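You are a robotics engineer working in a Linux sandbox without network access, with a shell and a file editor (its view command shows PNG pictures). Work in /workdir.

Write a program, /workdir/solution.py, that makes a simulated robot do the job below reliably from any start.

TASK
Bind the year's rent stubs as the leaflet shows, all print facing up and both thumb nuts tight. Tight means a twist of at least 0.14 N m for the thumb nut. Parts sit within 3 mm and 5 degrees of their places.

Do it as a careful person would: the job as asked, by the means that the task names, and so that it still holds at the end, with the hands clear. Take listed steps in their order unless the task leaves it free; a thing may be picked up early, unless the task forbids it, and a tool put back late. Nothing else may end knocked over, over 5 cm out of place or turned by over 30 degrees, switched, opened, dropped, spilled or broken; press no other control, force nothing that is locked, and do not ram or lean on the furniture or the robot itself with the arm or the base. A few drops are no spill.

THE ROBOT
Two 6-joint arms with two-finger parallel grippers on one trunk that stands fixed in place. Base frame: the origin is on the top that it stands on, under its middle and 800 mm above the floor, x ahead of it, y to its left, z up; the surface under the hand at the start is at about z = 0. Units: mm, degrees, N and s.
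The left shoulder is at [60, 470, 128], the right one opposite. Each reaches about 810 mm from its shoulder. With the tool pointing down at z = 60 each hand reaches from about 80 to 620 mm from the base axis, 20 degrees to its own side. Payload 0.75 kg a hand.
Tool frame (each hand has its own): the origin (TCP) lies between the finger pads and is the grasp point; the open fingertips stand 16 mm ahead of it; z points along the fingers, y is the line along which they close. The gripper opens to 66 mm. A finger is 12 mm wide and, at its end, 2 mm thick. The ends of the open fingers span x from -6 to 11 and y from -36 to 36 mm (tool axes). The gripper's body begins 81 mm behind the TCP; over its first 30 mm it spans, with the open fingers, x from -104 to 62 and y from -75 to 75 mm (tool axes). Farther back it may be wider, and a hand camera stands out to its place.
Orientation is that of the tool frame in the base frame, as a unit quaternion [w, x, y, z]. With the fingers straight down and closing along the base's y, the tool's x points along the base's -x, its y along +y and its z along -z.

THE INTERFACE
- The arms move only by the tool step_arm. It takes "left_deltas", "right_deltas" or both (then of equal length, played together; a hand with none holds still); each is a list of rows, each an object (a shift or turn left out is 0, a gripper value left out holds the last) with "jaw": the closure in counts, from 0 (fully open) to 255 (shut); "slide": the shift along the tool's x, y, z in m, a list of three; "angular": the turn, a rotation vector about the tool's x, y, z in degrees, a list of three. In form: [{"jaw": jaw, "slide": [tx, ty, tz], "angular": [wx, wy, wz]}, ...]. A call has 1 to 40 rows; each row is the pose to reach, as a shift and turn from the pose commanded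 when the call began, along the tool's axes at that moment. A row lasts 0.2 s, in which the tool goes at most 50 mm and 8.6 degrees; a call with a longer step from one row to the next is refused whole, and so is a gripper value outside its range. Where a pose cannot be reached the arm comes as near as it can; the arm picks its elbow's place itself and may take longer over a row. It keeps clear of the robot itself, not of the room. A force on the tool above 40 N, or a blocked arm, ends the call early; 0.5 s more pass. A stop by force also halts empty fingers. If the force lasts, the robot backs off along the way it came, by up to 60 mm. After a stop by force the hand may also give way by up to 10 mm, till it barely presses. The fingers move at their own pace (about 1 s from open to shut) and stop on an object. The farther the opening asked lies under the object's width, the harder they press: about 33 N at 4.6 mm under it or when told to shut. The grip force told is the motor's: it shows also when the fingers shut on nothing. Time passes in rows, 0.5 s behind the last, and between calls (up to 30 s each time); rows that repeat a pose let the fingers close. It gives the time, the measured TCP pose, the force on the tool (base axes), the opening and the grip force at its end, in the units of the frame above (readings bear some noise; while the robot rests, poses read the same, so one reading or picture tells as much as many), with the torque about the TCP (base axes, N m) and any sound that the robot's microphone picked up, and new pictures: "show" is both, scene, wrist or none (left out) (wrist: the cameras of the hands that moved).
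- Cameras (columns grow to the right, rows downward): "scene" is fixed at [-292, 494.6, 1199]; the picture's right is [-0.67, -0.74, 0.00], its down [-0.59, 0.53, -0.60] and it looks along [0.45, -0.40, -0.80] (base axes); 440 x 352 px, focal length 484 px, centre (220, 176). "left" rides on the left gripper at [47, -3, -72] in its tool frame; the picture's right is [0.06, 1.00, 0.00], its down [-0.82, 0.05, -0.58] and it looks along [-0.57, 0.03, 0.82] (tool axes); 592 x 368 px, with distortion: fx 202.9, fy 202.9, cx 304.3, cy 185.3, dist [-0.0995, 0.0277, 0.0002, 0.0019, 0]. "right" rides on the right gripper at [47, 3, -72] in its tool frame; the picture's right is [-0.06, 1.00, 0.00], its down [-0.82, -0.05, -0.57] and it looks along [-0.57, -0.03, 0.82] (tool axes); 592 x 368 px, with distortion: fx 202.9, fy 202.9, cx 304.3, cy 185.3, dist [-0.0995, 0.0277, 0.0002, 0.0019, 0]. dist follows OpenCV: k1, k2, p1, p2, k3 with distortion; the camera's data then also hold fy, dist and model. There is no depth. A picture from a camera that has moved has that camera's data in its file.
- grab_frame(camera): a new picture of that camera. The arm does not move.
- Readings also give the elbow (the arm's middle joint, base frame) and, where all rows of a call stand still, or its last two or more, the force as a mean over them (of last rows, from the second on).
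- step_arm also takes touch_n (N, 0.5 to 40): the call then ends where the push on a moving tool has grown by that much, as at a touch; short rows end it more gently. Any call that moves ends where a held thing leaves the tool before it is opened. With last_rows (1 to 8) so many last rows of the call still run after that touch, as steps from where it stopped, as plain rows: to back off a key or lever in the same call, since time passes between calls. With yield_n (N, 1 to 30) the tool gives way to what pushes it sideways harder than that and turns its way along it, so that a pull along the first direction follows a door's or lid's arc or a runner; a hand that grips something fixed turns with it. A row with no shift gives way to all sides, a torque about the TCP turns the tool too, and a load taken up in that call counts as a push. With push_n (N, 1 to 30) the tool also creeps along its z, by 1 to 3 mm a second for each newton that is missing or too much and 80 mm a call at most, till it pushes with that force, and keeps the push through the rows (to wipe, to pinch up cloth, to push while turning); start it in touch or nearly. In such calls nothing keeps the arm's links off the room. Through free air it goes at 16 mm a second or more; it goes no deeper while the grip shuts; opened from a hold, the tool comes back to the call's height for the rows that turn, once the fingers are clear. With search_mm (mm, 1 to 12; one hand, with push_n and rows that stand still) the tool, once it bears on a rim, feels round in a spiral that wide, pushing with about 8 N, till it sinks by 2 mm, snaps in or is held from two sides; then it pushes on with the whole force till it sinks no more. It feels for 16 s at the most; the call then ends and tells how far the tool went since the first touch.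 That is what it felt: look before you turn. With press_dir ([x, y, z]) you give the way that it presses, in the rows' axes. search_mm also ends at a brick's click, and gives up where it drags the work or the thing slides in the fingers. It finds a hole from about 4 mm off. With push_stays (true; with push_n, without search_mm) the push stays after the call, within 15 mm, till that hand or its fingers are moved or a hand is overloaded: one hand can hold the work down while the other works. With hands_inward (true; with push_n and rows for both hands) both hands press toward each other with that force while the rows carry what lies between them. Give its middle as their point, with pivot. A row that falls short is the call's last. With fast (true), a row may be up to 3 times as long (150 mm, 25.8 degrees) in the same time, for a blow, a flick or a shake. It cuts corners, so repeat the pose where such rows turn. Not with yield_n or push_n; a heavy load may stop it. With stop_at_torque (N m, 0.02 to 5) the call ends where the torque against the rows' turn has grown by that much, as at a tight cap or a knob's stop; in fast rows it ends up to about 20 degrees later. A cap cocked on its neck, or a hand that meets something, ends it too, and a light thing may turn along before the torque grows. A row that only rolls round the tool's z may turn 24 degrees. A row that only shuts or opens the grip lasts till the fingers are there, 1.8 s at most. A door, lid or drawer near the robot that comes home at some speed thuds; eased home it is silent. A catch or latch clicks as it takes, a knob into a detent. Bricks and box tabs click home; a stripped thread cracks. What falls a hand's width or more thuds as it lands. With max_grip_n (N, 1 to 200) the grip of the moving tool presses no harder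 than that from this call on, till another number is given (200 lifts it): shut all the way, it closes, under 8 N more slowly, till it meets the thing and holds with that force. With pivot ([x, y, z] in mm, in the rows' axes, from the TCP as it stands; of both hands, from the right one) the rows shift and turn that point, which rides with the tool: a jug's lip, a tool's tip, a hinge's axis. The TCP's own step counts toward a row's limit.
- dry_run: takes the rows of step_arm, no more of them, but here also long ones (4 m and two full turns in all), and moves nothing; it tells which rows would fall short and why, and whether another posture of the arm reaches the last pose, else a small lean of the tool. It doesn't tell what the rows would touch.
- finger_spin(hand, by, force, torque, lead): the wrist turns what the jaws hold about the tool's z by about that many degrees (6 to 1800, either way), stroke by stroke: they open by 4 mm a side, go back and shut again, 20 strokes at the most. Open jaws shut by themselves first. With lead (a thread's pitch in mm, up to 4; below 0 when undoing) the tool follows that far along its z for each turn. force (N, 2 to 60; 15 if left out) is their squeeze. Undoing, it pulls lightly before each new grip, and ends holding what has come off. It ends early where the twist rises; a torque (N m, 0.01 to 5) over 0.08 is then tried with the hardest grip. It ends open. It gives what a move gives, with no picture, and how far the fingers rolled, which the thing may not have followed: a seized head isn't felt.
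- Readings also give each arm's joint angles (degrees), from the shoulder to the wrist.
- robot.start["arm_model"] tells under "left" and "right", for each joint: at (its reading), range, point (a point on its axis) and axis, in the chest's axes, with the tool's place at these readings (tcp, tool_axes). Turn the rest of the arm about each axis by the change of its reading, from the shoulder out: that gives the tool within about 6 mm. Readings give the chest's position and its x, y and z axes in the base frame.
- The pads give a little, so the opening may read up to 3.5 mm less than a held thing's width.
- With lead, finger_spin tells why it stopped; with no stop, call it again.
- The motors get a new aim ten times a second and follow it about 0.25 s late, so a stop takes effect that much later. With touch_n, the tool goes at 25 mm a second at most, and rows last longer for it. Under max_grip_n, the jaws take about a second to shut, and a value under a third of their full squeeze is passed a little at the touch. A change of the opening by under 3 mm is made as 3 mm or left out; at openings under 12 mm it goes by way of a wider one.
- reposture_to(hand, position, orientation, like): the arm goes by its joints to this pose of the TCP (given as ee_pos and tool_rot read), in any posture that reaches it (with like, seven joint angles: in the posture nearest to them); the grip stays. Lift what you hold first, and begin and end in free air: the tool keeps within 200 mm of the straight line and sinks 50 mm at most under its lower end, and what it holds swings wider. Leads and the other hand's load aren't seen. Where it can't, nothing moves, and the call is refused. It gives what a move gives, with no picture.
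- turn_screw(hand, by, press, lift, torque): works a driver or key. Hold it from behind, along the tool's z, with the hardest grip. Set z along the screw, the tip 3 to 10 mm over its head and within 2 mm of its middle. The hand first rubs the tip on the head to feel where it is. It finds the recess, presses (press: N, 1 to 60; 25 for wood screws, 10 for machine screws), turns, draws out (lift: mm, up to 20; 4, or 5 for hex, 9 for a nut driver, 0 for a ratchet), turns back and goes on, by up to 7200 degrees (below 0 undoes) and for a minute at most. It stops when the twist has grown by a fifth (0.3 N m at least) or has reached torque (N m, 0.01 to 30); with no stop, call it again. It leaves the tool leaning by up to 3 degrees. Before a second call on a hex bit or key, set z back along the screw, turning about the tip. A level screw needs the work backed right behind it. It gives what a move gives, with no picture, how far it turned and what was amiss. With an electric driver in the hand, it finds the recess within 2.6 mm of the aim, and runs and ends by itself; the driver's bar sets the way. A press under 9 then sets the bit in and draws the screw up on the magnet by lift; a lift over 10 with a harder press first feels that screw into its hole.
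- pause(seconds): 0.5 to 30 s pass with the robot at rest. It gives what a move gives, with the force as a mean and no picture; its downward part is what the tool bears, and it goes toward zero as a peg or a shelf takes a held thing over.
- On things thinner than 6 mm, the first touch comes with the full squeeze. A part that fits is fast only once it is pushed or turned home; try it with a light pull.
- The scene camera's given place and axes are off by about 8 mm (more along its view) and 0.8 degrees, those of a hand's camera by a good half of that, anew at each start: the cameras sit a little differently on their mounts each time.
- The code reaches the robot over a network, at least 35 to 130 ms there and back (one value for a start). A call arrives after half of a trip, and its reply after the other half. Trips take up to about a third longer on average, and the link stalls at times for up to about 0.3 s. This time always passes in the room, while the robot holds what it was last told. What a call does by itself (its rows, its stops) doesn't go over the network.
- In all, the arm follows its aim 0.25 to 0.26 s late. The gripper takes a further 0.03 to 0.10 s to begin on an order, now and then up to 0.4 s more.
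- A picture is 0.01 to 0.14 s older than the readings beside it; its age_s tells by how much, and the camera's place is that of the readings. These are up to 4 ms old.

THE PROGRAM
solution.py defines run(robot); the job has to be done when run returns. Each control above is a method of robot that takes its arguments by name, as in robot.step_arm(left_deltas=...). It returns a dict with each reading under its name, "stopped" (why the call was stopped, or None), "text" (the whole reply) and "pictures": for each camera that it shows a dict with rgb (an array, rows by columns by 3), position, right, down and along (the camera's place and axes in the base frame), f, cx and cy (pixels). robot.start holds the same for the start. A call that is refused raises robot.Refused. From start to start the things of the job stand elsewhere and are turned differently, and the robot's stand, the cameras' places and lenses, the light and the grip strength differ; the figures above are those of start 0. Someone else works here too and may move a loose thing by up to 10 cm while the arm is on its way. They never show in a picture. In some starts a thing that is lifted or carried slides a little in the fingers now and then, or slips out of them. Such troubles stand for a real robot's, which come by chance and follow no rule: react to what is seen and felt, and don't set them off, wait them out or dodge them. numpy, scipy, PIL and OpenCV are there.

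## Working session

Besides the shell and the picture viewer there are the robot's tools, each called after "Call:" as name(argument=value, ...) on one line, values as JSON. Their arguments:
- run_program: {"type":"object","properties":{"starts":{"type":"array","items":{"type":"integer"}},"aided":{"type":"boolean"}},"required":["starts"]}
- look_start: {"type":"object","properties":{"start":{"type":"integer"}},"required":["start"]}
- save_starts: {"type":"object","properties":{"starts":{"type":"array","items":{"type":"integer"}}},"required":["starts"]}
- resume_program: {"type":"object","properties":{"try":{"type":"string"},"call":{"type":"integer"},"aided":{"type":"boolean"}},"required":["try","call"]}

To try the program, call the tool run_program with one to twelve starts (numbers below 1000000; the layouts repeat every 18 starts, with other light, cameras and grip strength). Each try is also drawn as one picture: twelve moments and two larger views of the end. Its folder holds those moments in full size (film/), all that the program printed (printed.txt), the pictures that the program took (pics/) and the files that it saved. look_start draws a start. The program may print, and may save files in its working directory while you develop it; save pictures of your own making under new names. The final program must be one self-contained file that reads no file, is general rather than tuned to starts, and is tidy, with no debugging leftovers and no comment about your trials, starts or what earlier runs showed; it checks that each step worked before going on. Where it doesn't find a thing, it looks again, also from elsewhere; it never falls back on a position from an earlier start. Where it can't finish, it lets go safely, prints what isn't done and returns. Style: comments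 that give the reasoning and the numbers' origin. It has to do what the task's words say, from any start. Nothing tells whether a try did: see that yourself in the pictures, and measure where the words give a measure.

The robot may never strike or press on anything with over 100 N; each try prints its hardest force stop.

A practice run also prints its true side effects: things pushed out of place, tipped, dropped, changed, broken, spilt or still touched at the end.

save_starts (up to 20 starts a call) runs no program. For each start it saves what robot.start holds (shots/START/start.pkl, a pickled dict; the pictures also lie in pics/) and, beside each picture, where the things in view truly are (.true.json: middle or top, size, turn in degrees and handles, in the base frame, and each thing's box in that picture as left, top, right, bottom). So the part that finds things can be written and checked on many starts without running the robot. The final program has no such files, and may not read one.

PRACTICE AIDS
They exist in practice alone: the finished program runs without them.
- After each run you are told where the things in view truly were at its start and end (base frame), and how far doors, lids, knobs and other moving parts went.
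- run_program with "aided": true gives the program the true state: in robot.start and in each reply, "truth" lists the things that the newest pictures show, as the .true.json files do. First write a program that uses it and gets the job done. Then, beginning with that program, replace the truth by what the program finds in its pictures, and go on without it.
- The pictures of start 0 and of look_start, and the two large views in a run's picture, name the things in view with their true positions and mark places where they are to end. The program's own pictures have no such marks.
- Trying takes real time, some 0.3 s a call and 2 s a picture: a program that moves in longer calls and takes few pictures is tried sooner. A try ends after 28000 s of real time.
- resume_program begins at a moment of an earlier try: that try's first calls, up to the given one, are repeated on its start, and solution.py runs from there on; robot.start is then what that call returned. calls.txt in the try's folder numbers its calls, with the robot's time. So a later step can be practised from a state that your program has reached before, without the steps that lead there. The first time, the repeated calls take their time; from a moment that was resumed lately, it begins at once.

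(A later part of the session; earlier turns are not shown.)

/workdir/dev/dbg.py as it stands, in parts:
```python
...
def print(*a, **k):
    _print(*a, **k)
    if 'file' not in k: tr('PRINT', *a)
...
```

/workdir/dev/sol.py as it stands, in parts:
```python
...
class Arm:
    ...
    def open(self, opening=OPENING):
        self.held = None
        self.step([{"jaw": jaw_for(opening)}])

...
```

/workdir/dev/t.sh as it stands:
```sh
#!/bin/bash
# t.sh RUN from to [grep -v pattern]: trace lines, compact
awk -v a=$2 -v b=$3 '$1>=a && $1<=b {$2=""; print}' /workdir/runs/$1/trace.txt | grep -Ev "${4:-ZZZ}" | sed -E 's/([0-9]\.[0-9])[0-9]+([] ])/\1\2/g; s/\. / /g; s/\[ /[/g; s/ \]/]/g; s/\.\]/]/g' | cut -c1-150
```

```bash
cd /workdir && dev/t.sh 042_start48 541 579 "search|fit (label|clamp)" | grep -v "move r"; echo; dev/t.sh 042_start32 584 650 "search|fit (clamp)" | cut -c1-110 | head -70
```

```text
543  roll -165 -> -164.6 twist -0.0 push 2.1 w 40.0 [223.7 -68.9 102.3]
544  v119 fit right thumb nut z 76.9 d [-0.1 0.0 -0 0 -0 0] share 1.00
546  shut 20.9 33.2
547  roll -145 -> -146.2 twist 0.2 push 0.6 w 20.9 [224.1 -72.0 85.1]
548  roll -125 -> -126.0 twist 0.2 push -0.6 w 19.4 [226.5 -72.5 85.2]
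549  roll -105 -> -106.2 twist 0.2 push 1.8 w 19.4 [226.3 -73.4 85.2]
550  TEXT step_arm stopped in row 3 (right hand): the held thing left the tool; the commanded pose is now the measured one
555  move l [260 101 119] err [-0.9 1.3 -1.0 0.1 -0.0 -0.3] F [-0.2, -0.8, -4.9] w 0.0
556  move l [259 103 120] err [-0.3 1.2 -0.2 0.3 -0.0 0.1] F [0.8, -0.5, -3.5] w 0.0
558  move l [220 300 180] err [0.7 -1.7 2.1 -0.0 -0.0 -0.3] F [2.9, -2.6, 0.4] w 0.0
558  == hold_down ['left']
559  move l [217 -33 115] err [-2.2 1.1 -4.3 0.6 0.2 -0.4] F [-2.3, 8.7, 0.0] w 66.1
561  move l [262 99 119] err [1.3 -1.1 0.7 0.0 -0.5 -0.3] F [4.8, -6.0, -1.7] w 0.0
562  move l [221 47 26] err [1.6 0 -0.8 0.2 -0.2 -0.1] F [-0.3, 1.2, 2.7] w 0.0
563  move l [221 47 26] err [0.7 -0.5 0.3 -0.1 -0.3 -0.4] F [4.6, -7.1, -3.1] w 0.0
564  move l [219 45 16] err [1.6 -1.4 5.9 -0.7 -0.2 0.0] F [-0.3, 5.5, 9.6] w 0.0
568  roll -165 -> -164.5 twist -0.0 push 1.3 w 40.0 [219.7 -69.4 104.8]
569  v122 fit right thumb nut z 76.9 d [-0.0 0.2 -0 0 -0 0] share 1.00
573  shut 19.4 32.8
574  roll -139 -> -139.7 twist 0.2 push 0.7 w 19.4 [218.5 -73.1 85.4]
575  roll -119 -> -119.7 twist 0.3 push 0.8 w 19.4 [218.1 -73.5 85.2]
576  STROKE True [0.1 0.1 0.1 0.1 0.1 0.2] fric 0.107
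578  move l [262 99 119] err [0.6 -0.3 0.7 0.0 -0.2 -0.1] F [0.2, -0.2, -3.6] w 0.0
579  move l [220 300 180] err [1.0 -0.2 1.6 -0.3 -0.3 0.1] F [3.6, -3.1, 1.7] w 0.0
579  PRINT The stubs are bound and both thumb nuts are tight.
579  PRINT cpu 35

584  move r [220 -300 180] err [0.1 0.3 1.4 0.5 -0.1 -0.3] F [3.7, 3.8, 2.0] w 0.0
584  == tighten ['right thumb nut', 0.1]
584  == hold_down ['left']
585  move l [217 -17 115] err [-2.3 2.7 -4.2 0.8 0.2 -0.5] F [-3.2, 10.4, -1.3] w 65.6
586  v128 fit label z 59.4 d [2.8 0.0 0 -0 -0.0 0.2] share 1.00
587  move l [263 117 119] err [0.3 0.1 0.3 -0.1 -0.1 -0.4] F [4.3, -4.6, -0.3] w 0.0
588  move l [223 65 26] err [0.2 0.3 -0.4 0.0 -0.1 -0.4] F [1.1, 0.2, 3.1] w 0.0
589  move l [220 62 16] err [0.2 -0.6 5.3 -0.4 -0.1 -0.4] F [1.3, 3.0, 10.6] w 0.0
590  move r [216 -14 115] err [-0.3 -3.3 -3.1 -0.4 0.2 -0.2] F [-1.5, -6.9, -0.4] w 65.6
591  v129 fit label z 59.4 d [-0.8 -1.0 -0 0 -0 0.1] share 1.00
592  move r [221 -57 112] err [0.4 1.0 -0.9 0.1 0.0 0.0] F [2.4, 9.5, 0.2] w 40.6
593  roll -165 -> -164.5 twist -0.0 push 2.4 w 40.6 [223.3 -52.8 103.3]
594  v130 fit right thumb nut z 76.9 d [0.2 -0.7 -0 0 -0 0] share 0.62
595  move r [221 -57 85] err [0.7 1.2 0.8 0.5 0.0 0.0] F [0.1, 1.2, 2.9] w 40.6
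596  move r [221 -57 85] err [-0.7 0.7 -0.6 0.1 -0.1 -0.0] F [-0.9, -4.1, -0.5] w 40.6
597  shut 20.9 20.0
598  roll -145 -> -145.7 twist 0.1 push -0.3 w 21.1 [221.7 -56.4 84.3]
599  roll -125 -> -125.6 twist 0.1 push -0.3 w 19.8 [222.0 -56.8 84.3]
600  roll -105 -> -106.2 twist 0.2 push -2.9 w 19.7 [221.7 -57.3 84.1]
603  move r [220 -300 180] err [0.7 0.3 2.0 0.2 -0.0 -0.1] F [3.2, 4.0, 1.5] w 39.8
604  move l [263 117 119] err [1.1 -0.0 0.1 -0.2 -0.1 -0.4] F [-0.9, 0.6, -5.5] w 0.0
605  move l [220 300 180] err [0.3 -0.2 1.0 -0.1 -0.2 -0.4] F [3.2, -4.6, 2.0] w 0.0
605  == hold_down ['left']
606  move l [216 -17 115] err [-2.6 2.7 -5.3 0.8 0.5 -0.3] F [-3.4, 11.0, -3.1] w 66.0
607  v131 fit label z 59.4 d [2.5 -0.8 0 0 -0.0 -1.9] share 1.00
608  move l [266 114 119] err [1.2 -0.6 -0.0 0.0 -0.3 -0.2] F [5.7, -5.5, -0.8] w 0.0
609  move l [223 64 26] err [1 -0.0 -0.0 -0.1 -0.1 -0.3] F [1.7, -0.3, 3.2] w 0.0
610  move l [221 61 16] err [1 -1.4 5.3 -0.5 -0.1 -0.1] F [0.8, 3.6, 11.5] w 0.0
611  move r [214 -14 115] err [-1.4 -4.2 -5.2 -0.9 0.2 -0.2] F [-2.1, -8.1, -0.8] w 65.9
612  v132 fit label z 59.4 d [-0.4 -1.0 0 0 0 0.1] share 1.00
613  move r [218 -58 110] err [0.2 1.3 0.0 0.0 -0.0 -0.1] F [2.0, 10.1, 0.4] w 39.8
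614  roll -165 -> -164.3 twist -0.0 push 1.3 w 39.8 [219.8 -54.0 103.2]
615  v133 fit right thumb nut z 76.9 d [0.1 -1.0 -0 0 -0 0] share 0.62
616  move r [217 -58 85] err [1.2 1.2 0.9 0.3 -0.3 0.3] F [1.0, 1.9, 2.0] w 39.8
617  move r [217 -58 85] err [0.9 0.8 0.1 0.2 -0.2 -0.0] F [1.4, 4.3, 0.4] w 39.8
618  move r [217 -58 85] err [0.4 0.2 0.1 0.0 -0.0 -0.1] F [0.2, -0.4, 0.0] w 39.8
619  shut 20.3 20.6
620  roll -145 -> -146.3 twist 0.2 push 0.9 w 19.7 [218.5 -57.4 84.9]
621  roll -125 -> -126.1 twist 0.2 push 0.1 w 19.8 [217.1 -57.7 84.9]
624  move r [220 -300 180] err [-0.3 1.0 2.0 0.2 -0.2 0.0] F [2.8, 3.7, 2.0] w 40.6
625  move l [266 114 119] err [1.4 -0.3 0.1 -0.1 -0.2 0.0] F [-0.7, -0.3, -4.5] w 0.0
626  move l [220 300 180] err [-0.0 -0.5 1.9 -0.4 -0.2 -0.0] F [2.8, -4.4, 2.8] w 0.0
626  == hold_down ['left']
627  move l [215 -18 115] err [-1.9 2.1 -2.8 0.5 -0.0 -0.2] F [-1.0, 6.2, 0.1] w 66.0
628  v134 fit label z 59.4 d [1.5 -0.3 0 0 -0 -1.3] share 1.00
629  move l [269 110 119] err [1.6 -0.0 0.2 -0.0 -0.4 -0.3] F [5.6, -6.2, -0.9] w 0.0
630  move l [223 62 26] err [1.3 -0.4 0.3 0.1 -0.2 -0.2] F [0.3, -1.1, 3.0] w 0.0
631  move l [223 62 26] err [0.3 -0.3 -0.6 -0.1 -0.2 -0.3] F [2.5, -4.6, -3.3] w 0.0
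632  move l [221 60 16] err [0.9 -1.2 5.3 -0.4 -0.0 -0.1] F [1.1, 3.3, 10.7] w 0.0
633  move r [208 -15 115] err [-2.2 -2.6 -4.5 -0.6 0.2 -0.0] F [-3.3, -9.7, -1.7] w 65.6
634  v135 fit label z 59.4 d [-0.2 -0.9 0 -0 0 0.1] share 1.00
635  move r [210 -58 111] err [0.4 1.4 -0.2 0.2 0.0 -0.0] F [1.7, 9.6, 0.0] w 40.6
636  roll -165 -> -164.5 twist -0.0 push 0.4 w 40.6 [211.7 -54.8 102.2]
637  v136 fit right thumb nut z 76.9 d [-0.0 -0.6 -0 0 -0 0] share 0.64
638  move r [209 -58 85] err [0.6 1.2 1.5 0.3 -0.0 -0.0] F [1.0, 1.2, 3.1] w 40.6
639  move r [209 -58 85] err [-0.5 -0.1 -1.1 -0.2 0.1 -0.0] F [-0.9, -3.1, 0.6] w 40.6
640  shut 20.2 20.0
641  roll -145 -> -145.4 twist 0.0 push -0.8 w 20.0 [211.3 -57.4 83.2]
642  roll -125 -> -125.8 twist 0.2 push -1.8 w 18.4 [211.5 -58.2 83.0]
643  TEXT step_arm stopped in row 2 (right hand): the held thing left the tool; the commanded pose is now the 
645  move r [214 -58 120] err [-0.0 -1 -2.8 -0.3 0.0 -0.0] F [0.4, 0.0, -5.6] w 40.0
647  move r [220 -300 180] err [1.1 0.7 1.7 0.1 0.0 0.1] F [3.0, 4.5, 0.9] w 40.0
648  move l [269 110 119] err [-0.3 0.8 -1.2 0.1 0.2 -0.0] F [-1.4, 0.4, -5.4] w 0.0
649  move l [269 111 120] err [0.1 0.4 -0.6 0.0 -0.0 0.0] F [-1.0, 0.8, -3.1] w 0.0
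```

```bash
cd /workdir && for d in runs/0{28,31,37,39,42}_*; do awk -v n=${d:5} '/== tighten/{t=1} t&&/ shut /{if($NF>m)m=$NF; if(!k||$NF<k)k=$NF} t&&/== hold_down/{h++} END{if(m)printf "%s %s-%s h%d | ",n,k,m,h}' $d/trace.txt; done; echo; grep -E "roll|STROKE|shut" runs/042_start32/trace.txt | awk '$1>=490&&$1<=505||$1>570' | cut -c1-4,14-100; python - <<'E'
import pickle
L,V,S=pickle.load(open('/workdir/runs/042_start32/log.pkl','rb'))
for c in (600,601,621,622,642,643): r=L[c][2]; print(c,r['right_width'],r['right_finger_force'],r['right_ft_torque'],r['right_ee_pos'])
E
```

```text
028_start13 21.0-21.0 h3 | 028_start14 19.7-20.8 h2 | 028_start4 0.0-20.7 h1 | 031_start1 32.7-33.5 h3 | 031_start2 32.4-33.6 h3 | 031_start3 24.2-25.3 h4 | 031_start5 32.4-33.8 h4 | 031_start9 29.5-30.8 h3 | 037_start18 32.5-33.6 h3 | 037_start28 32.3-33.6 h3 | 037_start30 27.5-28.6 h3 | 037_start33 26.6-27.6 h3 | 037_start34 32.3-33.5 h3 | 037_start35 32.2-33.4 h3 | 039_start101 23.5-24.5 h4 | 039_start112 32.4-33.4 h3 | 039_start19 32.6-33.4 h3 | 039_start20 15.5-26.5 h3 | 039_start21 13.3-33.8 h3 | 039_start23 32.8-33.4 h3 | 039_start24 22.4-23.7 h3 | 042_start27 32.3-33.6 h3 | 042_start31 32.7-33.3 h3 | 042_start32 19.6-20.6 h6 | 042_start36 32.2-33.7 h4 | 042_start44 32.6-33.4 h3 | 042_start48 32.5-33.6 h4 | 042_start51 24.5-25.7 h3 | 042_start53 20.1-21.6 h3 | 
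 490TROKE False [-0.01  0.04  0.02  0.05 -0.01  0.01] fric 0.088
 491  roll -165 -> -164.4 twist -0.06 push -1.3 w 39.6 [223.   -60.4   92.83] 
 494  shut 20.9 19.6
 495  roll -84 -> -84.2 twist 0.13 push -2.8 w 20.9 [223.39 -60.3   84.26] 
 496  roll 3 -> 2.2 twist 0.22 push -2.0 w 19.6 [223.38 -60.4   84.25] 
 497  roll 34 -> 33.8 twist 0.21 push -2.8 w 19.6 [222.98 -60.3   84.26] 
 498  roll 66 -> 64.9 twist 0.20 push -4.5 w 19.6 [222.87 -60.29  84.26] 
 499  roll 97 -> 96.0 twist 0.26 push -1.5 w 19.6 [222.39 -60.55  84.27] 
 500  roll 117 -> 116.1 twist 0.27 push -4.0 w 19.6 [222.27 -60.57  84.25] 
 501  roll 137 -> 135.9 twist 0.29 push 0.0 w 19.6 [222.08 -60.68  84.05] 
 502TROKE True [0.13 0.12 0.11 0.17 0.18 0.2 ] fric 0.088
 571  roll 31 -> -29.9 twist 0.16 push -2.2 w 21.0 [210.56  25.69  85.51] 
 572  roll 100 -> -98.6 twist 0.17 push 0.5 w 21.1 [210.96  25.58  85.32] 
 573  roll 161 -> -160.1 twist 0.20 push -5.4 w 19.6 [211.46  24.91  85.14] 
 574TROKE False [-0.01 -0.03  0.04  0.07  0.08  0.11] fric 0.087
 575  roll -165 -> 164.6 twist -0.05 push -2.9 w 40.6 [211.25  26.23  92.25] 
 578  shut 20.2 20.3
 579  roll -124 -> 124.4 twist 0.26 push -4.0 w 19.6 [210.66  25.92  84.29] 
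 580  roll -104 -> 104.4 twist 0.29 push -4.4 w 19.6 [211.16  25.72  84.  ] 
 581TROKE True [0.04 0.07 0.08 0.11 0.17 0.2 ] fric 0.087
 593  roll -165 -> -164.5 twist -0.03 push 2.4 w 40.6 [223.31 -52.85 103.33] 
 597  shut 20.9 20.0
 598  roll -145 -> -145.7 twist 0.15 push -0.3 w 21.1 [221.71 -56.46  84.35] 
 599  roll -125 -> -125.6 twist 0.19 push -0.3 w 19.8 [222.08 -56.87  84.33] 
 600  roll -105 -> -106.2 twist 0.26 push -2.9 w 19.7 [221.78 -57.35  84.15] 
 614  roll -165 -> -164.3 twist -0.04 push 1.3 w 39.8 [219.82 -54.03 103.25] 
 619  shut 20.3 20.6
 620  roll -145 -> -146.3 twist 0.24 push 0.9 w 19.7 [218.58 -57.43  84.96] 
 621  roll -125 -> -126.1 twist 0.27 push 0.1 w 19.8 [217.17 -57.7   84.99] 
 636  roll -165 -> -164.5 twist -0.07 push 0.4 w 40.6 [211.79 -54.84 102.24] 
 640  shut 20.2 20.0
 641  roll -145 -> -145.4 twist 0.09 push -0.8 w 20.0 [211.32 -57.49  83.27] 
 642  roll -125 -> -125.8 twist 0.20 push -1.8 w 18.4 [211.5  -58.28  83.07] 
 661  roll -165 -> -164.2 twist -0.07 push 1.8 w 40.0 [200.06 -56.35 101.57] 
 665  shut 19.6 19.7
 666  roll -145 -> -146.3 twist 0.30 push -3.9 w 19.9 [196.96 -59.84  85.96] 
 667TROKE True [0.17 0.16 0.18 0.   0.11 0.21] fric 0.088
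600 19.7 19.9 [0.1, -0.13, 0.27] [221.7, -55.2, 82.1]
601 16.6 18.6 [0.19, -0.07, 0.12] [226.0, -58.8, 82.4]
621 19.8 20.4 [-0.03, -0.04, 0.27] [217.1, -55.6, 82.9]
622 14.6 19.9 [0.11, -0.11, 0.22] [220.7, -56.9, 83.0]
642 18.4 19.9 [-0.03, 0.01, 0.2] [211.5, -56.1, 81.1]
643 0.0 13.9 [-0.08, -0.03, -0.05] [214.1, -56.8, 81.2]
```

```bash
cd /workdir && cat mk.sh && wc -l src/* && cat src/a_head.py src/b_things.py
```

```text
#!/bin/bash
# builds dev/sol.py (clean) and solution.py (with dev/dbg.py unless "final")
cd /workdir; cat src/[a-z]_*.py > dev/sol.py
if [ "$1" = final ]; then cp dev/sol.py solution.py; else cat dev/sol.py dev/dbg.py $1 > solution.py; fi
python -m py_compile solution.py
   92 src/a_head.py
  146 src/b_things.py
  246 src/c_arm.py
  304 src/d_vision.py
  847 src/e_job.py
 1635 total
"""Binds the year's rent stubs in the two-post binder, as the leaflet shows.

The holes have 0.75 mm of play on the posts, while the arms' readings are off by millimetres and
degrees. So everything is measured with the hand cameras, close to where it matters:

1. Both hands survey the desk from many sides; one fit gives the parts' places and the arms' faults.
2. The binder's back is brought to where both arms reach its posts.
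3. Part by part is measured, picked up, measured again in the fingers, slid down the posts, and
   checked on the stack. What falls or has been moved is sought and taken anew.
4. One hand holds the binder down while the other screws each thumb nut tight, judged by its twist.
"""

from contextlib import suppress
from dataclasses import dataclass, replace
from itertools import cycle, islice, product

import cv2
import numpy as np
from numpy.linalg import inv, norm
from scipy.optimize import least_squares
from scipy.spatial.transform import Rotation


class Stuck(Exception):
    """A step has failed for good; the message says which."""


class Dropped(Exception):
    """What a hand was carrying has left its fingers."""


# ---------------------------------------------------------------- geometry
# Poses are 4 x 4 matrices. Lengths are in mm and angles in degrees.

def pose(shift=(0, 0, 0), turn=(0, 0, 0)):
    result = np.eye(4)
    result[:3, :3] = cv2.Rodrigues(np.radians(np.array(turn, float)))[0]
    result[:3, 3] = shift
    return result


def turn_of(frame):
    """The rotation vector of a pose."""
    return Rotation.from_matrix(frame[:3, :3]).as_rotvec(degrees=True)


def gap(start, end):
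    """Shift and turn from one pose to another, in the base's axes."""
    return np.r_[end[:3, 3] - start[:3, 3], turn_of(end[:3, :3] @ start[:3, :3].T)]


def nudged(frame, shift=(0, 0, 0), turn=(0, 0, 0)):
    """A pose shifted, and turned about its own origin, in the base's axes."""
    result = pose(turn=turn) @ frame
    result[:3, 3] = frame[:3, 3] + shift
    return result


def level(x, y, z, yaw):
    return pose((x, y, z), (0, 0, yaw))


def yaw_of(frame):
    return np.degrees(np.arctan2(frame[1, 0], frame[0, 0]))


def wrapped(angle):
    return (angle + 180) % 360 - 180


def carry(frame, points):
    return np.asarray(points, float) @ frame[:3, :3].T + frame[:3, 3]


def unit(vectors):
    return vectors / (norm(vectors, axis=-1, keepdims=True) + 1e-12)


def box(frame, low, high):
    """A box as a solid: rows [n, d] such that n.p + d <= 0 holds inside."""
    return np.c_[np.r_[np.eye(3), -np.eye(3)], np.r_[np.negative(high), low]] @ inv(frame)


def meet(points, solids):
    """Whether any of the points lies in any of the solids."""
    return any((points @ solid[:, :3].T + solid[:, 3] < 0).all(1).any() for solid in solids)


DOWN = pose(turn=(0, 180, 0))   # the tool pointing down, seen from a level frame
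HALF_TURN = pose(turn=(0, 0, 180))
CIRCLE = np.array([(np.cos(angle), np.sin(angle), 0) for angle in np.radians(range(0, 360, 5))])


# -------------------------------------------------------------- the things
# Sizes were measured in the hand cameras' pictures. A thing's frame lies in the
# middle of its top face, x along it, y toward its holes.

WOOD, GREY, PINK, MAROON, YELLOW, BRASS, GREEN, BLUE = range(8)

BOARD_TOP = 8.0
POST_X, POST_Y = 40.0, 15.0     # posts and holes lie at (+-POST_X, POST_Y)
POST_LENGTH = 69.0              # above the back
LEDGE = 10.5                    # so far below a tip is a step on which a hole's rim may catch
NUT_SLIDE, PITCH = 7.4, 0.8     # a nut slides so far down its post, then the M5 thread takes it
TIPS = np.array([(x, POST_Y, POST_LENGTH) for x in (-POST_X, POST_X)])

# A nut's two cylinders: radius, and their ends from the middle of the head. A fallen nut comes to
# rest upright, upside down, or tilted to any side.
NUT_HEAD, NUT_COLLAR = (10.7, 5, -5), (6.3, -5, -9)
NUT_RESTS = [(0, 0), (180, 90), *product((25, 45, 65, 90, 115, 135, 155), range(0, 360, 10))]


@dataclass(eq=False)
class Thing:
    name: str
    colour: int
    size: tuple                 # length, width, thickness
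    top: float                  # height of its top face where it is laid out
    side: int                   # laid out left (1) or right (-1) of the binder
    labels: tuple = ()          # white or grey fields: x from, x to, y from, y to
    tab: tuple = None           # index tab, likewise
    seat: tuple = (0, 0)        # where its middle belongs, over the back
    mirrors: tuple = ()         # colours of its surroundings that it takes on
    strict: bool = False        # whether a colour like its own counts as another
    pose: np.ndarray = None     # where it was last seen

    @property
    def outline(self):
        length, width, _ = self.size
        return -length / 2, length / 2, -width / 2, width / 2

    @property
    def round(self):
        return self.size[0] == self.size[1]

    @property
    def lies_level(self):
        """Whether it lies as flat and as high as it was laid out."""
        return abs(self.pose[2, 3] - self.top) < 4 and self.pose[2, 2] > np.cos(np.radians(3))

    @property
    def hues(self):
        """Its colour, and those that it passes for in odd light."""
        pairs = [pair for pair in ((PINK, MAROON), (YELLOW, BRASS)) if self.colour in pair and not self.strict]
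        return sum(pairs, (self.colour, *self.mirrors))

    @property
    def symmetric(self):
        """Whether it is the same when turned end for end."""
        return not (self.labels or self.tab)

    @property
    def yaws(self):
        """The turns worth telling apart in a first search."""
        half = 0 if self.round else 90 if self.symmetric else 180
        return -90 + np.arange(-half, half + 1, 6)

    @property
    def holes(self):
        """Their lower ends."""
        holes = (TIPS - (*self.seat, 0)) * (1, 1, 0) - (0, 0, self.size[2])
        return holes[abs(holes[:, 0]) < self.size[0] / 2]

    def corners(self):
        x0, x1, y0, y1 = self.outline
        return np.array([(x, y, 0) for x in (x0, x1) for y in (y0, y1)])

    def solid(self, frame, margin):
        length, width, thickness = self.size
        return box(frame, np.array([-length / 2, -width / 2, -thickness]) - margin,
                   np.array([length / 2, width / 2, 0]) + margin)

    def colours_at(self, x, y):
        """Its look from above, with a rim of wood; -1 where anything may show."""
        def outside(rect):
            return np.max([rect[0] - x, x - rect[1], rect[2] - y, y - rect[3]], axis=0)
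        away = np.hypot(x, y) - self.size[0] / 2 if self.round else outside(self.outline)
        if self.tab:
            away = np.minimum(away, outside(self.tab))
        # Seen at a slant, the side faces cover the ground next to the outline.
        skirt = self.size[2] / 2
        colours = np.where((away > skirt) & (away < skirt + 8), WOOD, -1)
        colours[away <= 0] = self.colour
        for label in self.labels:
            colours[outside(label) <= 0] = GREY
        return colours

    def edges(self, eye):
        """Points where its colour ends as seen from eye, and the outward normals."""
        if self.round:
            normals = CIRCLE[CIRCLE @ eye < self.size[0]]       # a nut's side mirrors other colours
            return normals * self.size[0] / 2, normals
        points, normals = border(self.outline)
        if self.tab:
            clear = (normals[:, 0] < 1) | (points[:, 1] < self.tab[2] - 2) | (points[:, 1] > self.tab[3] + 2)
            tab_points, tab_normals = border(self.tab)
            free = tab_normals[:, 0] > -1
            points, normals = np.r_[points[clear], tab_points[free]], np.r_[normals[clear], tab_normals[free]]
        # A side that faces the eye has the same colour and ends at its lower edge.
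        points[((eye - points) * normals).sum(1) > 0, 2] = -self.size[2]
        for label in self.labels:
            label_points, label_normals = border(label)
            points, normals = np.r_[points, label_points], np.r_[normals, -label_normals]
        return points, normals


class LeafletFoot(Thing):
    """The leaflet's white lower margin, with the riser's wood before and beside it; given a side, only that end."""

    def colours_at(self, x, y):
        beyond = (-self.side * x if self.side else abs(x)) - self.size[0] / 2
        colours = np.where((y > (-4 if self.side else -20)) & (y < 8) & (beyond < 16), WOOD, -1)
        colours[(y >= 0) & (y < 8) & (beyond < 0)] = GREY
        return colours


def border(rect):
    """Points round a rectangle, clear of its blurred corners, and their outward normals."""
    x0, x1, y0, y1 = rect
    xs, ys = (np.linspace(a + 2.5, b - 2.5, int((b - a) / 3)) for a, b in ((x0, x1), (y0, y1)))
    rows = [(x, y, 0, 0, n, 0) for y, n in ((y0, -1), (y1, 1)) for x in xs]
    rows += [(x, y, 0, n, 0, 0) for x, n in ((x0, -1), (x1, 1)) for y in ys]
    return np.hsplit(np.array(rows, float), 2)


def leaflet_order():
    """What goes over the posts, from the bottom up, as the leaflet shows it."""
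    parts = []
    for i, (name, colour) in enumerate((("pink", PINK), ("yellow", YELLOW), ("green", GREEN), ("blue", BLUE))):
        parts.append(Thing(name + " stub block", colour, (120, 52, 11), 19.0, 1, labels=((-54, 54, -23, 7),)))
        parts.append(Thing(name + " divider", colour, (120, 52, 1.6), 16.6, -1,
                           tab=(60, 69, 13 * i - 26, 13 * i - 13)))
    parts.append(Thing("cover", MAROON, (120, 52, 3), 18.0, -1, labels=((-39, 39, -20.8, 3.3),)))
    parts.append(Thing("clamp bar", GREY, (112, 14, 4), 19.0, 1, seat=(0, POST_Y)))
    for name, x in (("right", POST_X), ("left", -POST_X)):
        parts.append(Thing(name + " thumb nut", BRASS, (21.8, 21.8, 14), 22.0, 1, seat=(x, POST_Y)))
    return parts
```

```bash
cd /workdir && sed -n 1,420p src/e_job.py
```

```text
# ------------------------------------------------------------------ the job

BINDER_X = 205.0        # where both arms reach the posts with ease
TIP_HEIGHT = 11.5       # fingertips in a grasp: midway between a board and the cards on its rails
STROKE = 330.0          # of the wrist on a nut, within its range of 350
TIGHT = 0.18            # N m: the 0.14 asked for, and three times what the mean of two readings errs by
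STIFFNESS = 0.0016      # N m by which a nut's twist grows, at most, for each degree on the stack

# A post's chamfer finds a hole from 1.7 mm off, a nut's bore from 1.3. After a miss the aim is shifted about that
# far: first along the binder toward the camera, whose slanted view of a held part errs most that way; then across.
AIMS = [(0, 0), (0.6, 0), (1.8, 0), (-1.2, 0), (0, 1.2), (0, -1.2), *product((1.5, -1.2), (1.2, -1.2))]

# Points on the bulky parts of a hand, in the tool frame: the rail that the fingers run on, the
# camera, and the wrist with the housing opposite the camera.
HAND = np.array([(x, y, z) for x, rear in ((-27, -111), (21, -99))
                 for y in np.linspace(-75, 75, 7) for z in np.linspace(-79, rear, 4)]
                + [(62, y, -81) for y in (-20, 0, 20)]
                + [(x, y, z) for x in (-104, -70, -30, 30) for y in (-30, 0, 30) for z in range(-96, -200, -12)])


def end_of(grip):
    """Over which end of a held part the camera is: 1 for its x, -1 for the other."""
    return np.sign(grip[0, 0])


class Job:
    def __init__(self, robot):
        self.arms = []
        self.arms += [Arm(robot, name, self.arms) for name in ("left", "right")]
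        self.back = Thing("binder back", MAROON, (150, 68, 6), 6.0, 0)
        self.parts = leaflet_order()
        self.bar, *self.nuts = self.parts[-3:]
        self.bound_bar = replace(self.bar, mirrors=(WOOD,))     # on the cover no true wood is beside it
        self.stack = [self.back]
        self.place = None       # where the binder is worked on
        self.riser = []         # its solids
        self.vacated = []       # (size, pose) of the parts that have been taken
        self.misses = []        # the grasps that have failed since one held
        self.corrections = {}   # to the binder's pose as each lookout shows it
        self.boards = {}        # the middle of the board on each side
        self.nut_fell = False   # from then on, no nut is trusted to stand upright

    @property
    def height(self):
        """Of the stack, without the nuts."""
        return sum(part.size[2] for part in self.stack if not part.round)

    @property
    def face(self):
        """The binder as it looks from above: the uppermost sheet, and the bar on it if that is there."""
        sheet = [part for part in self.stack if part.seat == (0, 0)][-1]
        bar = [np.add(self.bar.outline, (0, 0, POST_Y, POST_Y))] * (self.bar in self.stack)
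        return replace(sheet, size=(*sheet.size[:2], min(self.height, 34)), side=0, top=self.height,
                       labels=(*sheet.labels, *bar),
                       pose=nudged(self.back.pose, (0, 0, self.height - self.back.top)))

    def seat(self, part):
        """The pose of a part on the stack, or where it goes next; of a nut, before it is screwed down."""
        below = self.stack[:self.stack.index(part)] if part in self.stack else self.stack
        under = POST_LENGTH - NUT_SLIDE if part.round else sum(other.size[2] for other in below) - self.back.top
        return self.back.pose @ pose((*part.seat, under + part.size[2]))

    def bulk(self, above):
        """The stack with its tabs as a solid, 3 mm wider all round and up to so far above its top."""
        return box(self.back.pose, (-63, -29, -20), (72, 29, self.height - self.back.top + above))

    def look(self, arm):
        view = arm.look()
        if arm.held:
            view.solids.append(arm.held.solid(view.tool @ arm.grip, 1.5))
        return view

    def park(self, arm):
        arm.travel(level(220, 300 * arm.side, 180, -90 * arm.side) @ DOWN)

    # ---- finding out where everything is

    def sight(self, view, things):
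        """Sightings of the things' corners; a thing seen for the first time gets its pose."""
        sightings = []
        for thing in things:
            if thing.pose is None and thing.side != -view.arm.side:
                guess, match = view.search(thing, (300, 260 * thing.side, thing.top), 190, thing.yaws)
            elif thing.pose is not None and view.sees(carry(thing.pose, thing.corners())).sum() >= 3:
                guess, match = view.search(thing, thing.pose[:3, 3], 60, yaw_of(thing.pose) + np.arange(-16, 17, 4))
            else:
                continue
            if match < (0.7 if thing.pose is None else 0.55):
                continue
            frame, share = view.fit(thing, guess, (5, 5, 8, 3, 3, 4))
            points = thing.corners()[view.sees(carry(frame, thing.corners()))]
            if share > 0.6 and len(points) >= 3:
                sightings.append((view, thing, points, view.pixels(carry(frame, points))))
                if thing.pose is None:
                    thing.pose = guess
        return sightings

    def survey(self):
        """Looks at the parts from many sides, which shows where they lie and how the arms err."""
        marks = [self.back] + self.parts[:-3]
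        views, ahead = [], []
        for arm in self.arms:
            arm.travel(level(260, 260 * arm.side, 260, 0) @ DOWN, opening=OPENING)
        for arm in self.arms:
            s = arm.side

            def visit(x, y, z, yaw, tilt=(0, 0, 0)):
                arm.move(nudged(level(x, y, z, yaw) @ DOWN, turn=tilt))
                views.append(arm.look())
                self.sight(views[-1], [thing for thing in marks if thing.pose is None])
            visit(210, 190 * s, 250, 0)
            visit(335, 200 * s, 250, 0)
            visit(330, 110 * s, 290, 0, (0, -42, 0))
            ahead.append(views[-1])
            x, y = np.mean([t.pose[:2, 3] for t in marks if t.side == s and t.pose is not None], axis=0)
            visit(x - 10, y + 50 * s, 170, 0, (25 * s, 0, 0))
            visit(x - 10, y - 50 * s, 170, 0, (-25 * s, 0, 0))
            visit(x - 30, y - 50 * s, 170, 80 * s)
            visit(x - 60, y, 90, 0)
            visit(x - 30, y + 50 * s, 150, -90 * s)
            visit(x - 50, y - 20 * s, 130, -90 * s, (40 * s, 0, 0))
            visit(220, 20 * s, 170, -90 * s)
            self.park(arm)
        for _ in range(2):
            calibrate(self.arms, [one for view in views for one in self.sight(view, marks)])
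        self.find_riser(ahead)
        for side in (1, -1):    # the four coloured parts lie on the far two thirds of their board
            x, y = np.mean([t.pose[:2, 3] for t in self.parts[:8] if t.side == side and t.pose is not None], axis=0)
            self.boards[side] = level(x - 30, y, BOARD_TOP, 0)
        self.place = self.working_place()
        if self.back.pose is None:
            self.find(self.arms[0], self.back)
            self.park(self.arms[0])

    def find_riser(self, views):
        """The riser's top overhangs the desk just where a hand's rail is in a grasp."""
        foot = LeafletFoot("leaflet", GREY, (428, 8, 0), 135.0, 0)
        for view in views:
            view.place()
        whole, match = max((view.search(foot, (500, 30, foot.top), 120, np.arange(-112, -65, 1.5)) for view in views),
                           key=lambda found: found[1])
        if match < 0.4:
            raise Stuck("the riser with the leaflet wasn't found")
        for view in views:      # each arm sees the end that it has to keep clear of
            side = view.arm.side
            end, match = view.search(replace(foot, size=(40, 8, 0), side=side), carry(whole, (-194 * side, 0, 0)), 40,
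                                     [yaw_of(whole)])
            at = end @ pose((194 * side, 0, 0)) if match > 0.4 else whole
            # The riser is 500 wide and its planks 12 thick; it begins 40 before the leaflet. 5 mm are added.
            self.riser += [box(at @ pose((-128 * side, 0, 0)), (-128, -45, -15), (128, 190, 5)),
                           box(at @ pose((-244 * side, 0, 0)), (-11, -45, -135), (11, 190, 0))]

    def clear(self, tool, lift=60):
        """Whether a hand stays off the riser at this pose, and on its way straight up from it."""
        return not any(meet(carry(tool, HAND) + (0, 0, z), self.riser) for z in np.linspace(0, lift, 7))

    def off_binder(self, tool, opening):
        """Whether a hand stays off the binder."""
        fingers = [(x * (9 + 0.3 * up), side * (opening / 2 + out * (3 + 0.37 * up)), FINGERTIP - up)
                   for up in range(0, 80, 6) for x in (-1, 0, 1) for side in (-1, 1) for out in (0, 1)]
        # Fingertips may come down on the stack beside something that lies there, so its top is left out.
        posts = [box(self.back.pose, tip - (8, 8, POST_LENGTH), tip + (8, 8, 5)) for tip in TIPS]
        return not meet(carry(tool, np.r_[fingers, HAND]), posts + [self.bulk(-6)])

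    def free(self, arm, tool, opening):
        return self.clear(tool) and self.off_binder(tool, opening) and arm.room(tool) > 3

    def find(self, arm, thing):
        """Seeks a thing from high above: where it was last seen, then, if in doubt, from other places."""
        spots = [(x, y * arm.side) for x, y in ((210, 200), (320, 200), (250, 40), (260, 340), (140, 160))]
        if thing.pose is not None:
            aside = (30, 190 * arm.side) if arm.held else (-20, 0)      # what is held hides what is below
            spots.insert(0, (thing.pose[:2, 3] + aside).clip((140, -400), (330, 400)))
        least = 0.4 if thing.labels else 0.55
        best, thing.pose = least, None
        for x, y in spots:
            above = level(x, y, 220, 0) @ DOWN
            if best > least + 0.15 * abs(thing.side) or arm.room(above) < 0:
                continue
            arm.travel(above, opening=None if arm.held else OPENING)
            view, found = self.look(arm), []
            if thing.side:      # a part may have fallen on the binder, or look like one that is bound already
                view.solids += [part.solid(self.seat(part), 2) for part in self.stack if part.hues == thing.hues]
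                found.append(view.search(thing, self.face.pose[:3, 3] + (0, 0, thing.size[2]), 70, thing.yaws))
                found = [one for one in found if view.likeness(thing, one[0]) > 0.8]
                view.solids.append(self.bulk(2))
            found.append(view.search(thing, (x + 20, y, thing.top), 200, thing.yaws))
            if view.likeness(thing, found[-1][0]) < 0.5:
                found.pop()
            for guess, match in found:
                if match > best:
                    best, thing.pose = match, guess
        if thing.pose is None and not thing.side:       # a part is left to the other arm to seek
            raise Stuck("the binder wasn't found")

    def spot(self, view, thing):
        """Measures a loose thing anew, if it shows near where it was."""
        x, y, z = thing.pose[:3, 3]
        if thing.round:
            yaws, reach, ways = thing.yaws, 16, [(z, 10, 0.3)]
        else:   # it lies as it was laid out or, after a fall, askew on the desk, on a board or on other parts
            yaws, reach = thing.yaws[abs(wrapped(2 * (thing.yaws - yaw_of(thing.pose)))) < 30], 40
            ways = [(thing.top, 3, 0.3), (z, 10, 10)] + [(thing.size[2] + under, 10, 10) for under in (0, 10, 20, 32)]
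        fits = []
        for top, rise, tilt in ways:
            guess, match = view.search(thing, (x, y, top), reach, yaws)
            if match > 0.4:
                fits.append(view.fit(thing, guess, (3, 3, rise, tilt, tilt, 3), WIDE if tilt > 1 else NEAR))
                if fits[-1][1] > 0.9:
                    break
        frame, share = max(fits, key=lambda fit: fit[1], default=(None, 0))
        if share <= 0.5:
            return False
        if thing.round:     # its size tells its height within 2 mm: enough to know the board from the desk
            frame[2, 3] = next((top for top in (thing.top, thing.size[2]) if abs(frame[2, 3] - top) < 3.5), frame[2, 3])
        thing.pose = view.right_way_round(thing, frame) if thing.tab else frame
        return True

    # ---- placing the binder

    def working_place(self):
        """Midway between the boards, lying as the parts do."""
        edges, yaws = [], []
        for side in (1, -1):
            parts = [part for part in self.parts if part.side == side and part.pose is not None]
            yaws.append(np.median([yaw_of(part.pose) % 180 - 180 for part in parts]))
            along = level(0, 0, 0, yaws[-1])[:3, 0]
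            end = side * max((side * carry(part.pose, part.corners()) @ along).max() for part in parts)
            edges.append((end - BINDER_X * along[0]) / along[1])
        return level(BINDER_X, np.clip(np.mean(edges), -45, 45), self.back.top, np.mean(yaws))

    @property
    def strayed(self):
        """Whether the binder is too far from its working place for one of the arms."""
        way = gap(self.back.pose, self.place)
        return norm(way[:2]) > 35 or abs(way[5]) > 20

    def by_back(self, view):
        """The bare back's pose, or None. Its posts tell which way round it lies."""
        back = self.back
        if self.spot(view, back):
            return max((level(*back.pose[:2, 3], back.top, yaw_of(back.pose) + turn) for turn in (0, 180)),
                       key=lambda frame: sum(view.tip(tip, 3)[1] for tip in carry(frame, TIPS)))

    def locate(self, arm):
        """Measures the binder anew with that arm's camera."""
        for _ in range(3):
            x, y = self.back.pose[:2, 3]
            bare = self.stack == [self.back]
            arm.travel(level(min(x - 15, 300), y, 170, 0) @ DOWN if bare else self.overhead(-arm.side), opening=OPENING)
            frame = self.by_back(arm.look()) if bare else self.binder_in(arm.look(), 9)
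            if frame is not None:
                self.back.pose = frame
                return
            self.find_binder(arm)
        raise Stuck("the binder couldn't be measured")

    def fetch_binder(self):
        """Brings the binder to its working place: the bare back is carried by a post, a stack slid by its sides."""
        back = self.back
        if self.stack == [back]:
            width, lift, holds = 5, 14, [level(x, y, 38, yaw) for x, y, _ in TIPS for yaw in range(0, 360, 30)]
        else:
            width, lift, holds = 52, 0, [level(0, 0, max(self.height - 6, 26), yaw) for yaw in (0, 180)]
        arm = self.arms[int(back.pose[1, 3] < 0)]
        for _ in range(6):
            self.locate(arm)
            way = gap(back.pose, self.place)
            if norm(way[:2]) < 20 and abs(way[5]) < 12:
                return self.park(arm)
            plans = []
            for turn in (way[5], way[5] / 2):
                route = [level(*(back.pose[:2, 3] + share * way[:2]), 0, yaw_of(back.pose) + share * turn)
                         for share in np.linspace(0, 1, 6)]
                for hold in holds:
                    tools = [frame @ hold @ DOWN for frame in route]
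                    if all(self.clear(tool) for tool in tools):
                        plans.append((min(arm.room(tool) for tool in tools), tools, route[-1]))
                # Poses 36 degrees apart at most: 20 to spare at each means the roll never meets its end.
                plans = [plan for plan in plans if plan[0] > 20]
                if plans:
                    break
            else:
                raise Stuck("the binder is out of reach")
            _, tools, end = max(plans, key=lambda plan: plan[0])
            arm.travel(tools[0], opening=width + 35)
            arm.settle(tools[0], 2, 2)
            arm.shut(40 if lift else 15)
            if -3 < arm.width - width < 2:
                arm.move(*[nudged(tool, (0, 0, lift)) for tool in tools], tools[-1], pace=22)
                back.pose = nudged(end, (0, 0, back.top))
            arm.open(width + 35)
        raise Stuck("the binder couldn't be brought within reach of both hands")

    # ---- taking a thing

    def grasps(self, arm, thing, lean=0, along=0, turn=0):
        """The free tool poses with the fingertips on either side of a thing, the best first.

        The best puts the camera at the end that will point to the arm's own side on the binder.
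        """
        depth = TIP_HEIGHT - thing.top + 3 * abs(np.sin(np.radians(lean)))
        grasps = [thing.pose @ level(along, 0, depth, turn + yaw + 90 - 90 * arm.side) @ DOWN
                  @ pose(turn=(0, lean, 0)) @ pose((0, 0, -FINGERTIP)) for yaw in (0, 180)]
        return [grasp for grasp in grasps if self.clear(grasp, 6 if lean else 60) and arm.room(grasp) > 3]

    def pinch(self, arm, thing, grasp):
        """Lowers the open fingers round the thing and shuts them; the opening tells if they have it."""
        self.misses.append(grasp)
        up, depth = thing.pose[:3, 2], thing.top - TIP_HEIGHT
        above = nudged(grasp, (depth + 5) * up)
        arm.open(thing.size[1] + 10)
        arrived = arm.move(nudged(above, max(0, gap(above, arm.tool)[:3] @ up) * up), above, pace=15)
        if not arrived or gap(above, arm.tool)[2] > 4 or arm.push > 10:
            return False                               # a finger stands on something
        arm.settle(above, 2, 1.5, tries=2)
        # Beside a fallen thing the ground may be higher than under it, so the fingers feel their way.
        for share in (1,) if thing.lies_level else (0.4, 0.6, 0.8, 1):
            goal = nudged(above, -share * (depth + 5) * up)
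            arrived = arm.move(goal, pace=6)
            if not arrived or arm.push > 7 and gap(goal, arm.tool)[2] > 1:
                break
        short = gap(grasp, arm.tool)[2]
        if not arrived or short > depth + 1.5:
            return False
        if short > 3:                                  # fingertips on the ground have to slide on it
            arm.move(nudged(grasp, (0, 0, short - 2)))
        arm.shut(12 if thing.size[2] < 3 else 20, thing.size[1] - 7)    # cards get no more than they need
        if arm.has(thing):
            self.misses.clear()
        else:
            arm.open(thing.size[1] + 10)
        return arm.has(thing)

    def shift(self, arm, thing, grasp, way):
        """Lays a thing a little way off without turning it."""
        if self.pinch(arm, thing, grasp):
            lifted = nudged(grasp, (0, 0, 6 if thing.lies_level else 14))
            arm.move(lifted, nudged(lifted, way), nudged(grasp, way), pace=12)
            arm.open(thing.size[1] + 14)
            thing.pose, grasp = nudged(thing.pose, way), nudged(grasp, way)
        return grasp

    def draw_out(self, arm, thing):
        """Fetches a thing from beside the riser and lays it where its like has lain.

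        The hand leans so far that its rail passes under the riser's top.
        """
        def leaning():
            for lean in (50, 45, 55, 40, 60, 35):
                for grasp in self.grasps(arm, thing, lean):
                    if arm.side * grasp[1, 2] > 0:
                        return grasp
            raise Stuck(f"the {thing.name} is out of reach")
        grasp = leaning()
        others = [part.pose[:3, 3] for part in self.parts if part not in self.stack and part.pose is not None]
        ways = [frame[:3, 3] - thing.pose[:3, 3] for size, frame in self.vacated
                if size == thing.size and min(norm(frame[:3, 3] - other) for other in others) > 65]
        # Failing that, 12 mm nearer: a card still lies well on its 40 mm rails.
        way = min((way for way in ways if way[0] < -50), key=norm, default=np.array([-12, 0, 0])) * (1, 1, 0)
        over = np.array([0, 0, thing.top - TIP_HEIGHT + 5])
        front = nudged(grasp, over + (-80, way[1], 0))
        arm.travel(nudged(front, (0, 0, 12)), opening=OPENING)
        arm.settle(front, 3, 1.5)
        arm.move(nudged(grasp, over), pace=15)
        if self.spot(self.look(arm), thing):
            grasp = self.shift(arm, thing, leaning(), way)
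        else:
            thing.pose = None
        arm.move(nudged(grasp, over), front, pace=15)

    def push_along(self, arm, thing, view):
        """Pushes a thing lengthwise with shut fingers, so that one end stands out beyond its neighbour."""
        def hindrance(place):
            x, y = place
            return (3 * view.clutter(thing.pose, x, y, 14, 10)
                    + view.clutter(thing.pose, -1.2 * x, 0, 40, thing.size[1] + 26))
        self.misses.clear()
        behind, aside = thing.size[0] / 2 + 13, thing.size[1] / 4
        for x, y in sorted(((x, y) for y in (0, -aside, aside) for x in (-behind, behind)), key=hindrance):
            for grasp in self.grasps(arm, thing, along=x):
                start, way = nudged(grasp, y * thing.pose[:3, 1]), -42 * np.sign(x) * thing.pose[:3, 0] * (1, 1, 0)
                if all(self.off_binder(tool, 0) and self.clear(tool) for tool in (start, nudged(start, way))):
                    arm.travel(nudged(start, (0, 0, 20)), opening=0)
                    arm.settle(nudged(start, (0, 0, 18)), 1.5, 3)
                    arm.move(start, nudged(start, way), nudged(start, 0.9 * way + (0, 0, 25)), pace=8)
                    thing.pose = nudged(thing.pose, 0.8 * way)
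                    return

    def hover(self, thing, grasp):
        """Where to measure a thing from: 45 mm up it shows whole. A nut is seen plumb, free of parallax."""
        near, far = (grasp @ pose((-38 if thing.round else 8, 0, -up)) for up in (45, 90))
        return near if self.off_binder(nudged(near, (0, 0, -10)), OPENING) else far

    def way_for(self, thing, view, grasp, lean, along):
        """Which way to shift a thing if that grasp is too far out, or leans, and so won't do for carrying it."""
        laid_out = thing.size[2] > 5 and thing.lies_level       # a card on another card still lies level
        if abs(along) < (20 if laid_out else 40):               # a hand leans away from what is in its way
            return -30 * unit(grasp[:3, 2] * (1, 1, 0)) * bool(lean)
        room = [view.clutter(thing.pose, 0, side * (thing.size[1] / 2 + 12), 100, 14) for side in (-1, 1)]
        if min(room) < 0.1 < max(room) and laid_out:            # off its one neighbour
            return 11 * np.sign(room[0] - room[1]) * thing.pose[:3, 1] * (1, 1, 0)
        return along * thing.pose[:3, 0] * (1, 1, 0)        # its middle to where the fingers have found room

    def overlap(self, thing, along):
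        """How much of a card's width, so far along it, lies on other parts, which the fingers would take along."""
        others = [part.solid(part.pose, 3) for part in self.parts
                  if part not in (thing, *self.stack) and part.pose is not None and not part.round]
        points = carry(thing.pose, list(product((along - 7, along + 7), (-22, 0, 22), (-4,))))
        return np.mean([meet(point[None], others) for point in points])

    def choose(self, arm, thing, view, shifts):
        """The grasp that promises most, with its way_for: central, upright, new, and over bare wood."""
        turns = (0, -30, 30, -60, 60, 90) if thing.round else (0,)
        alongs = [along for along in (0, -12, 12, -24, 24, -38, 38, -50, 50) if abs(along) < thing.size[0] / 2]
        # What shows beside a thing that lies askew or high may be under it, and then does no harm.
        dread = 2 if thing.lies_level else 0.8
        best, width = (np.inf, None, None), thing.size[1]
        for along, turn, lean in product(alongs, turns, (0, -10, 10, -20, 20, -35, 35)):
```

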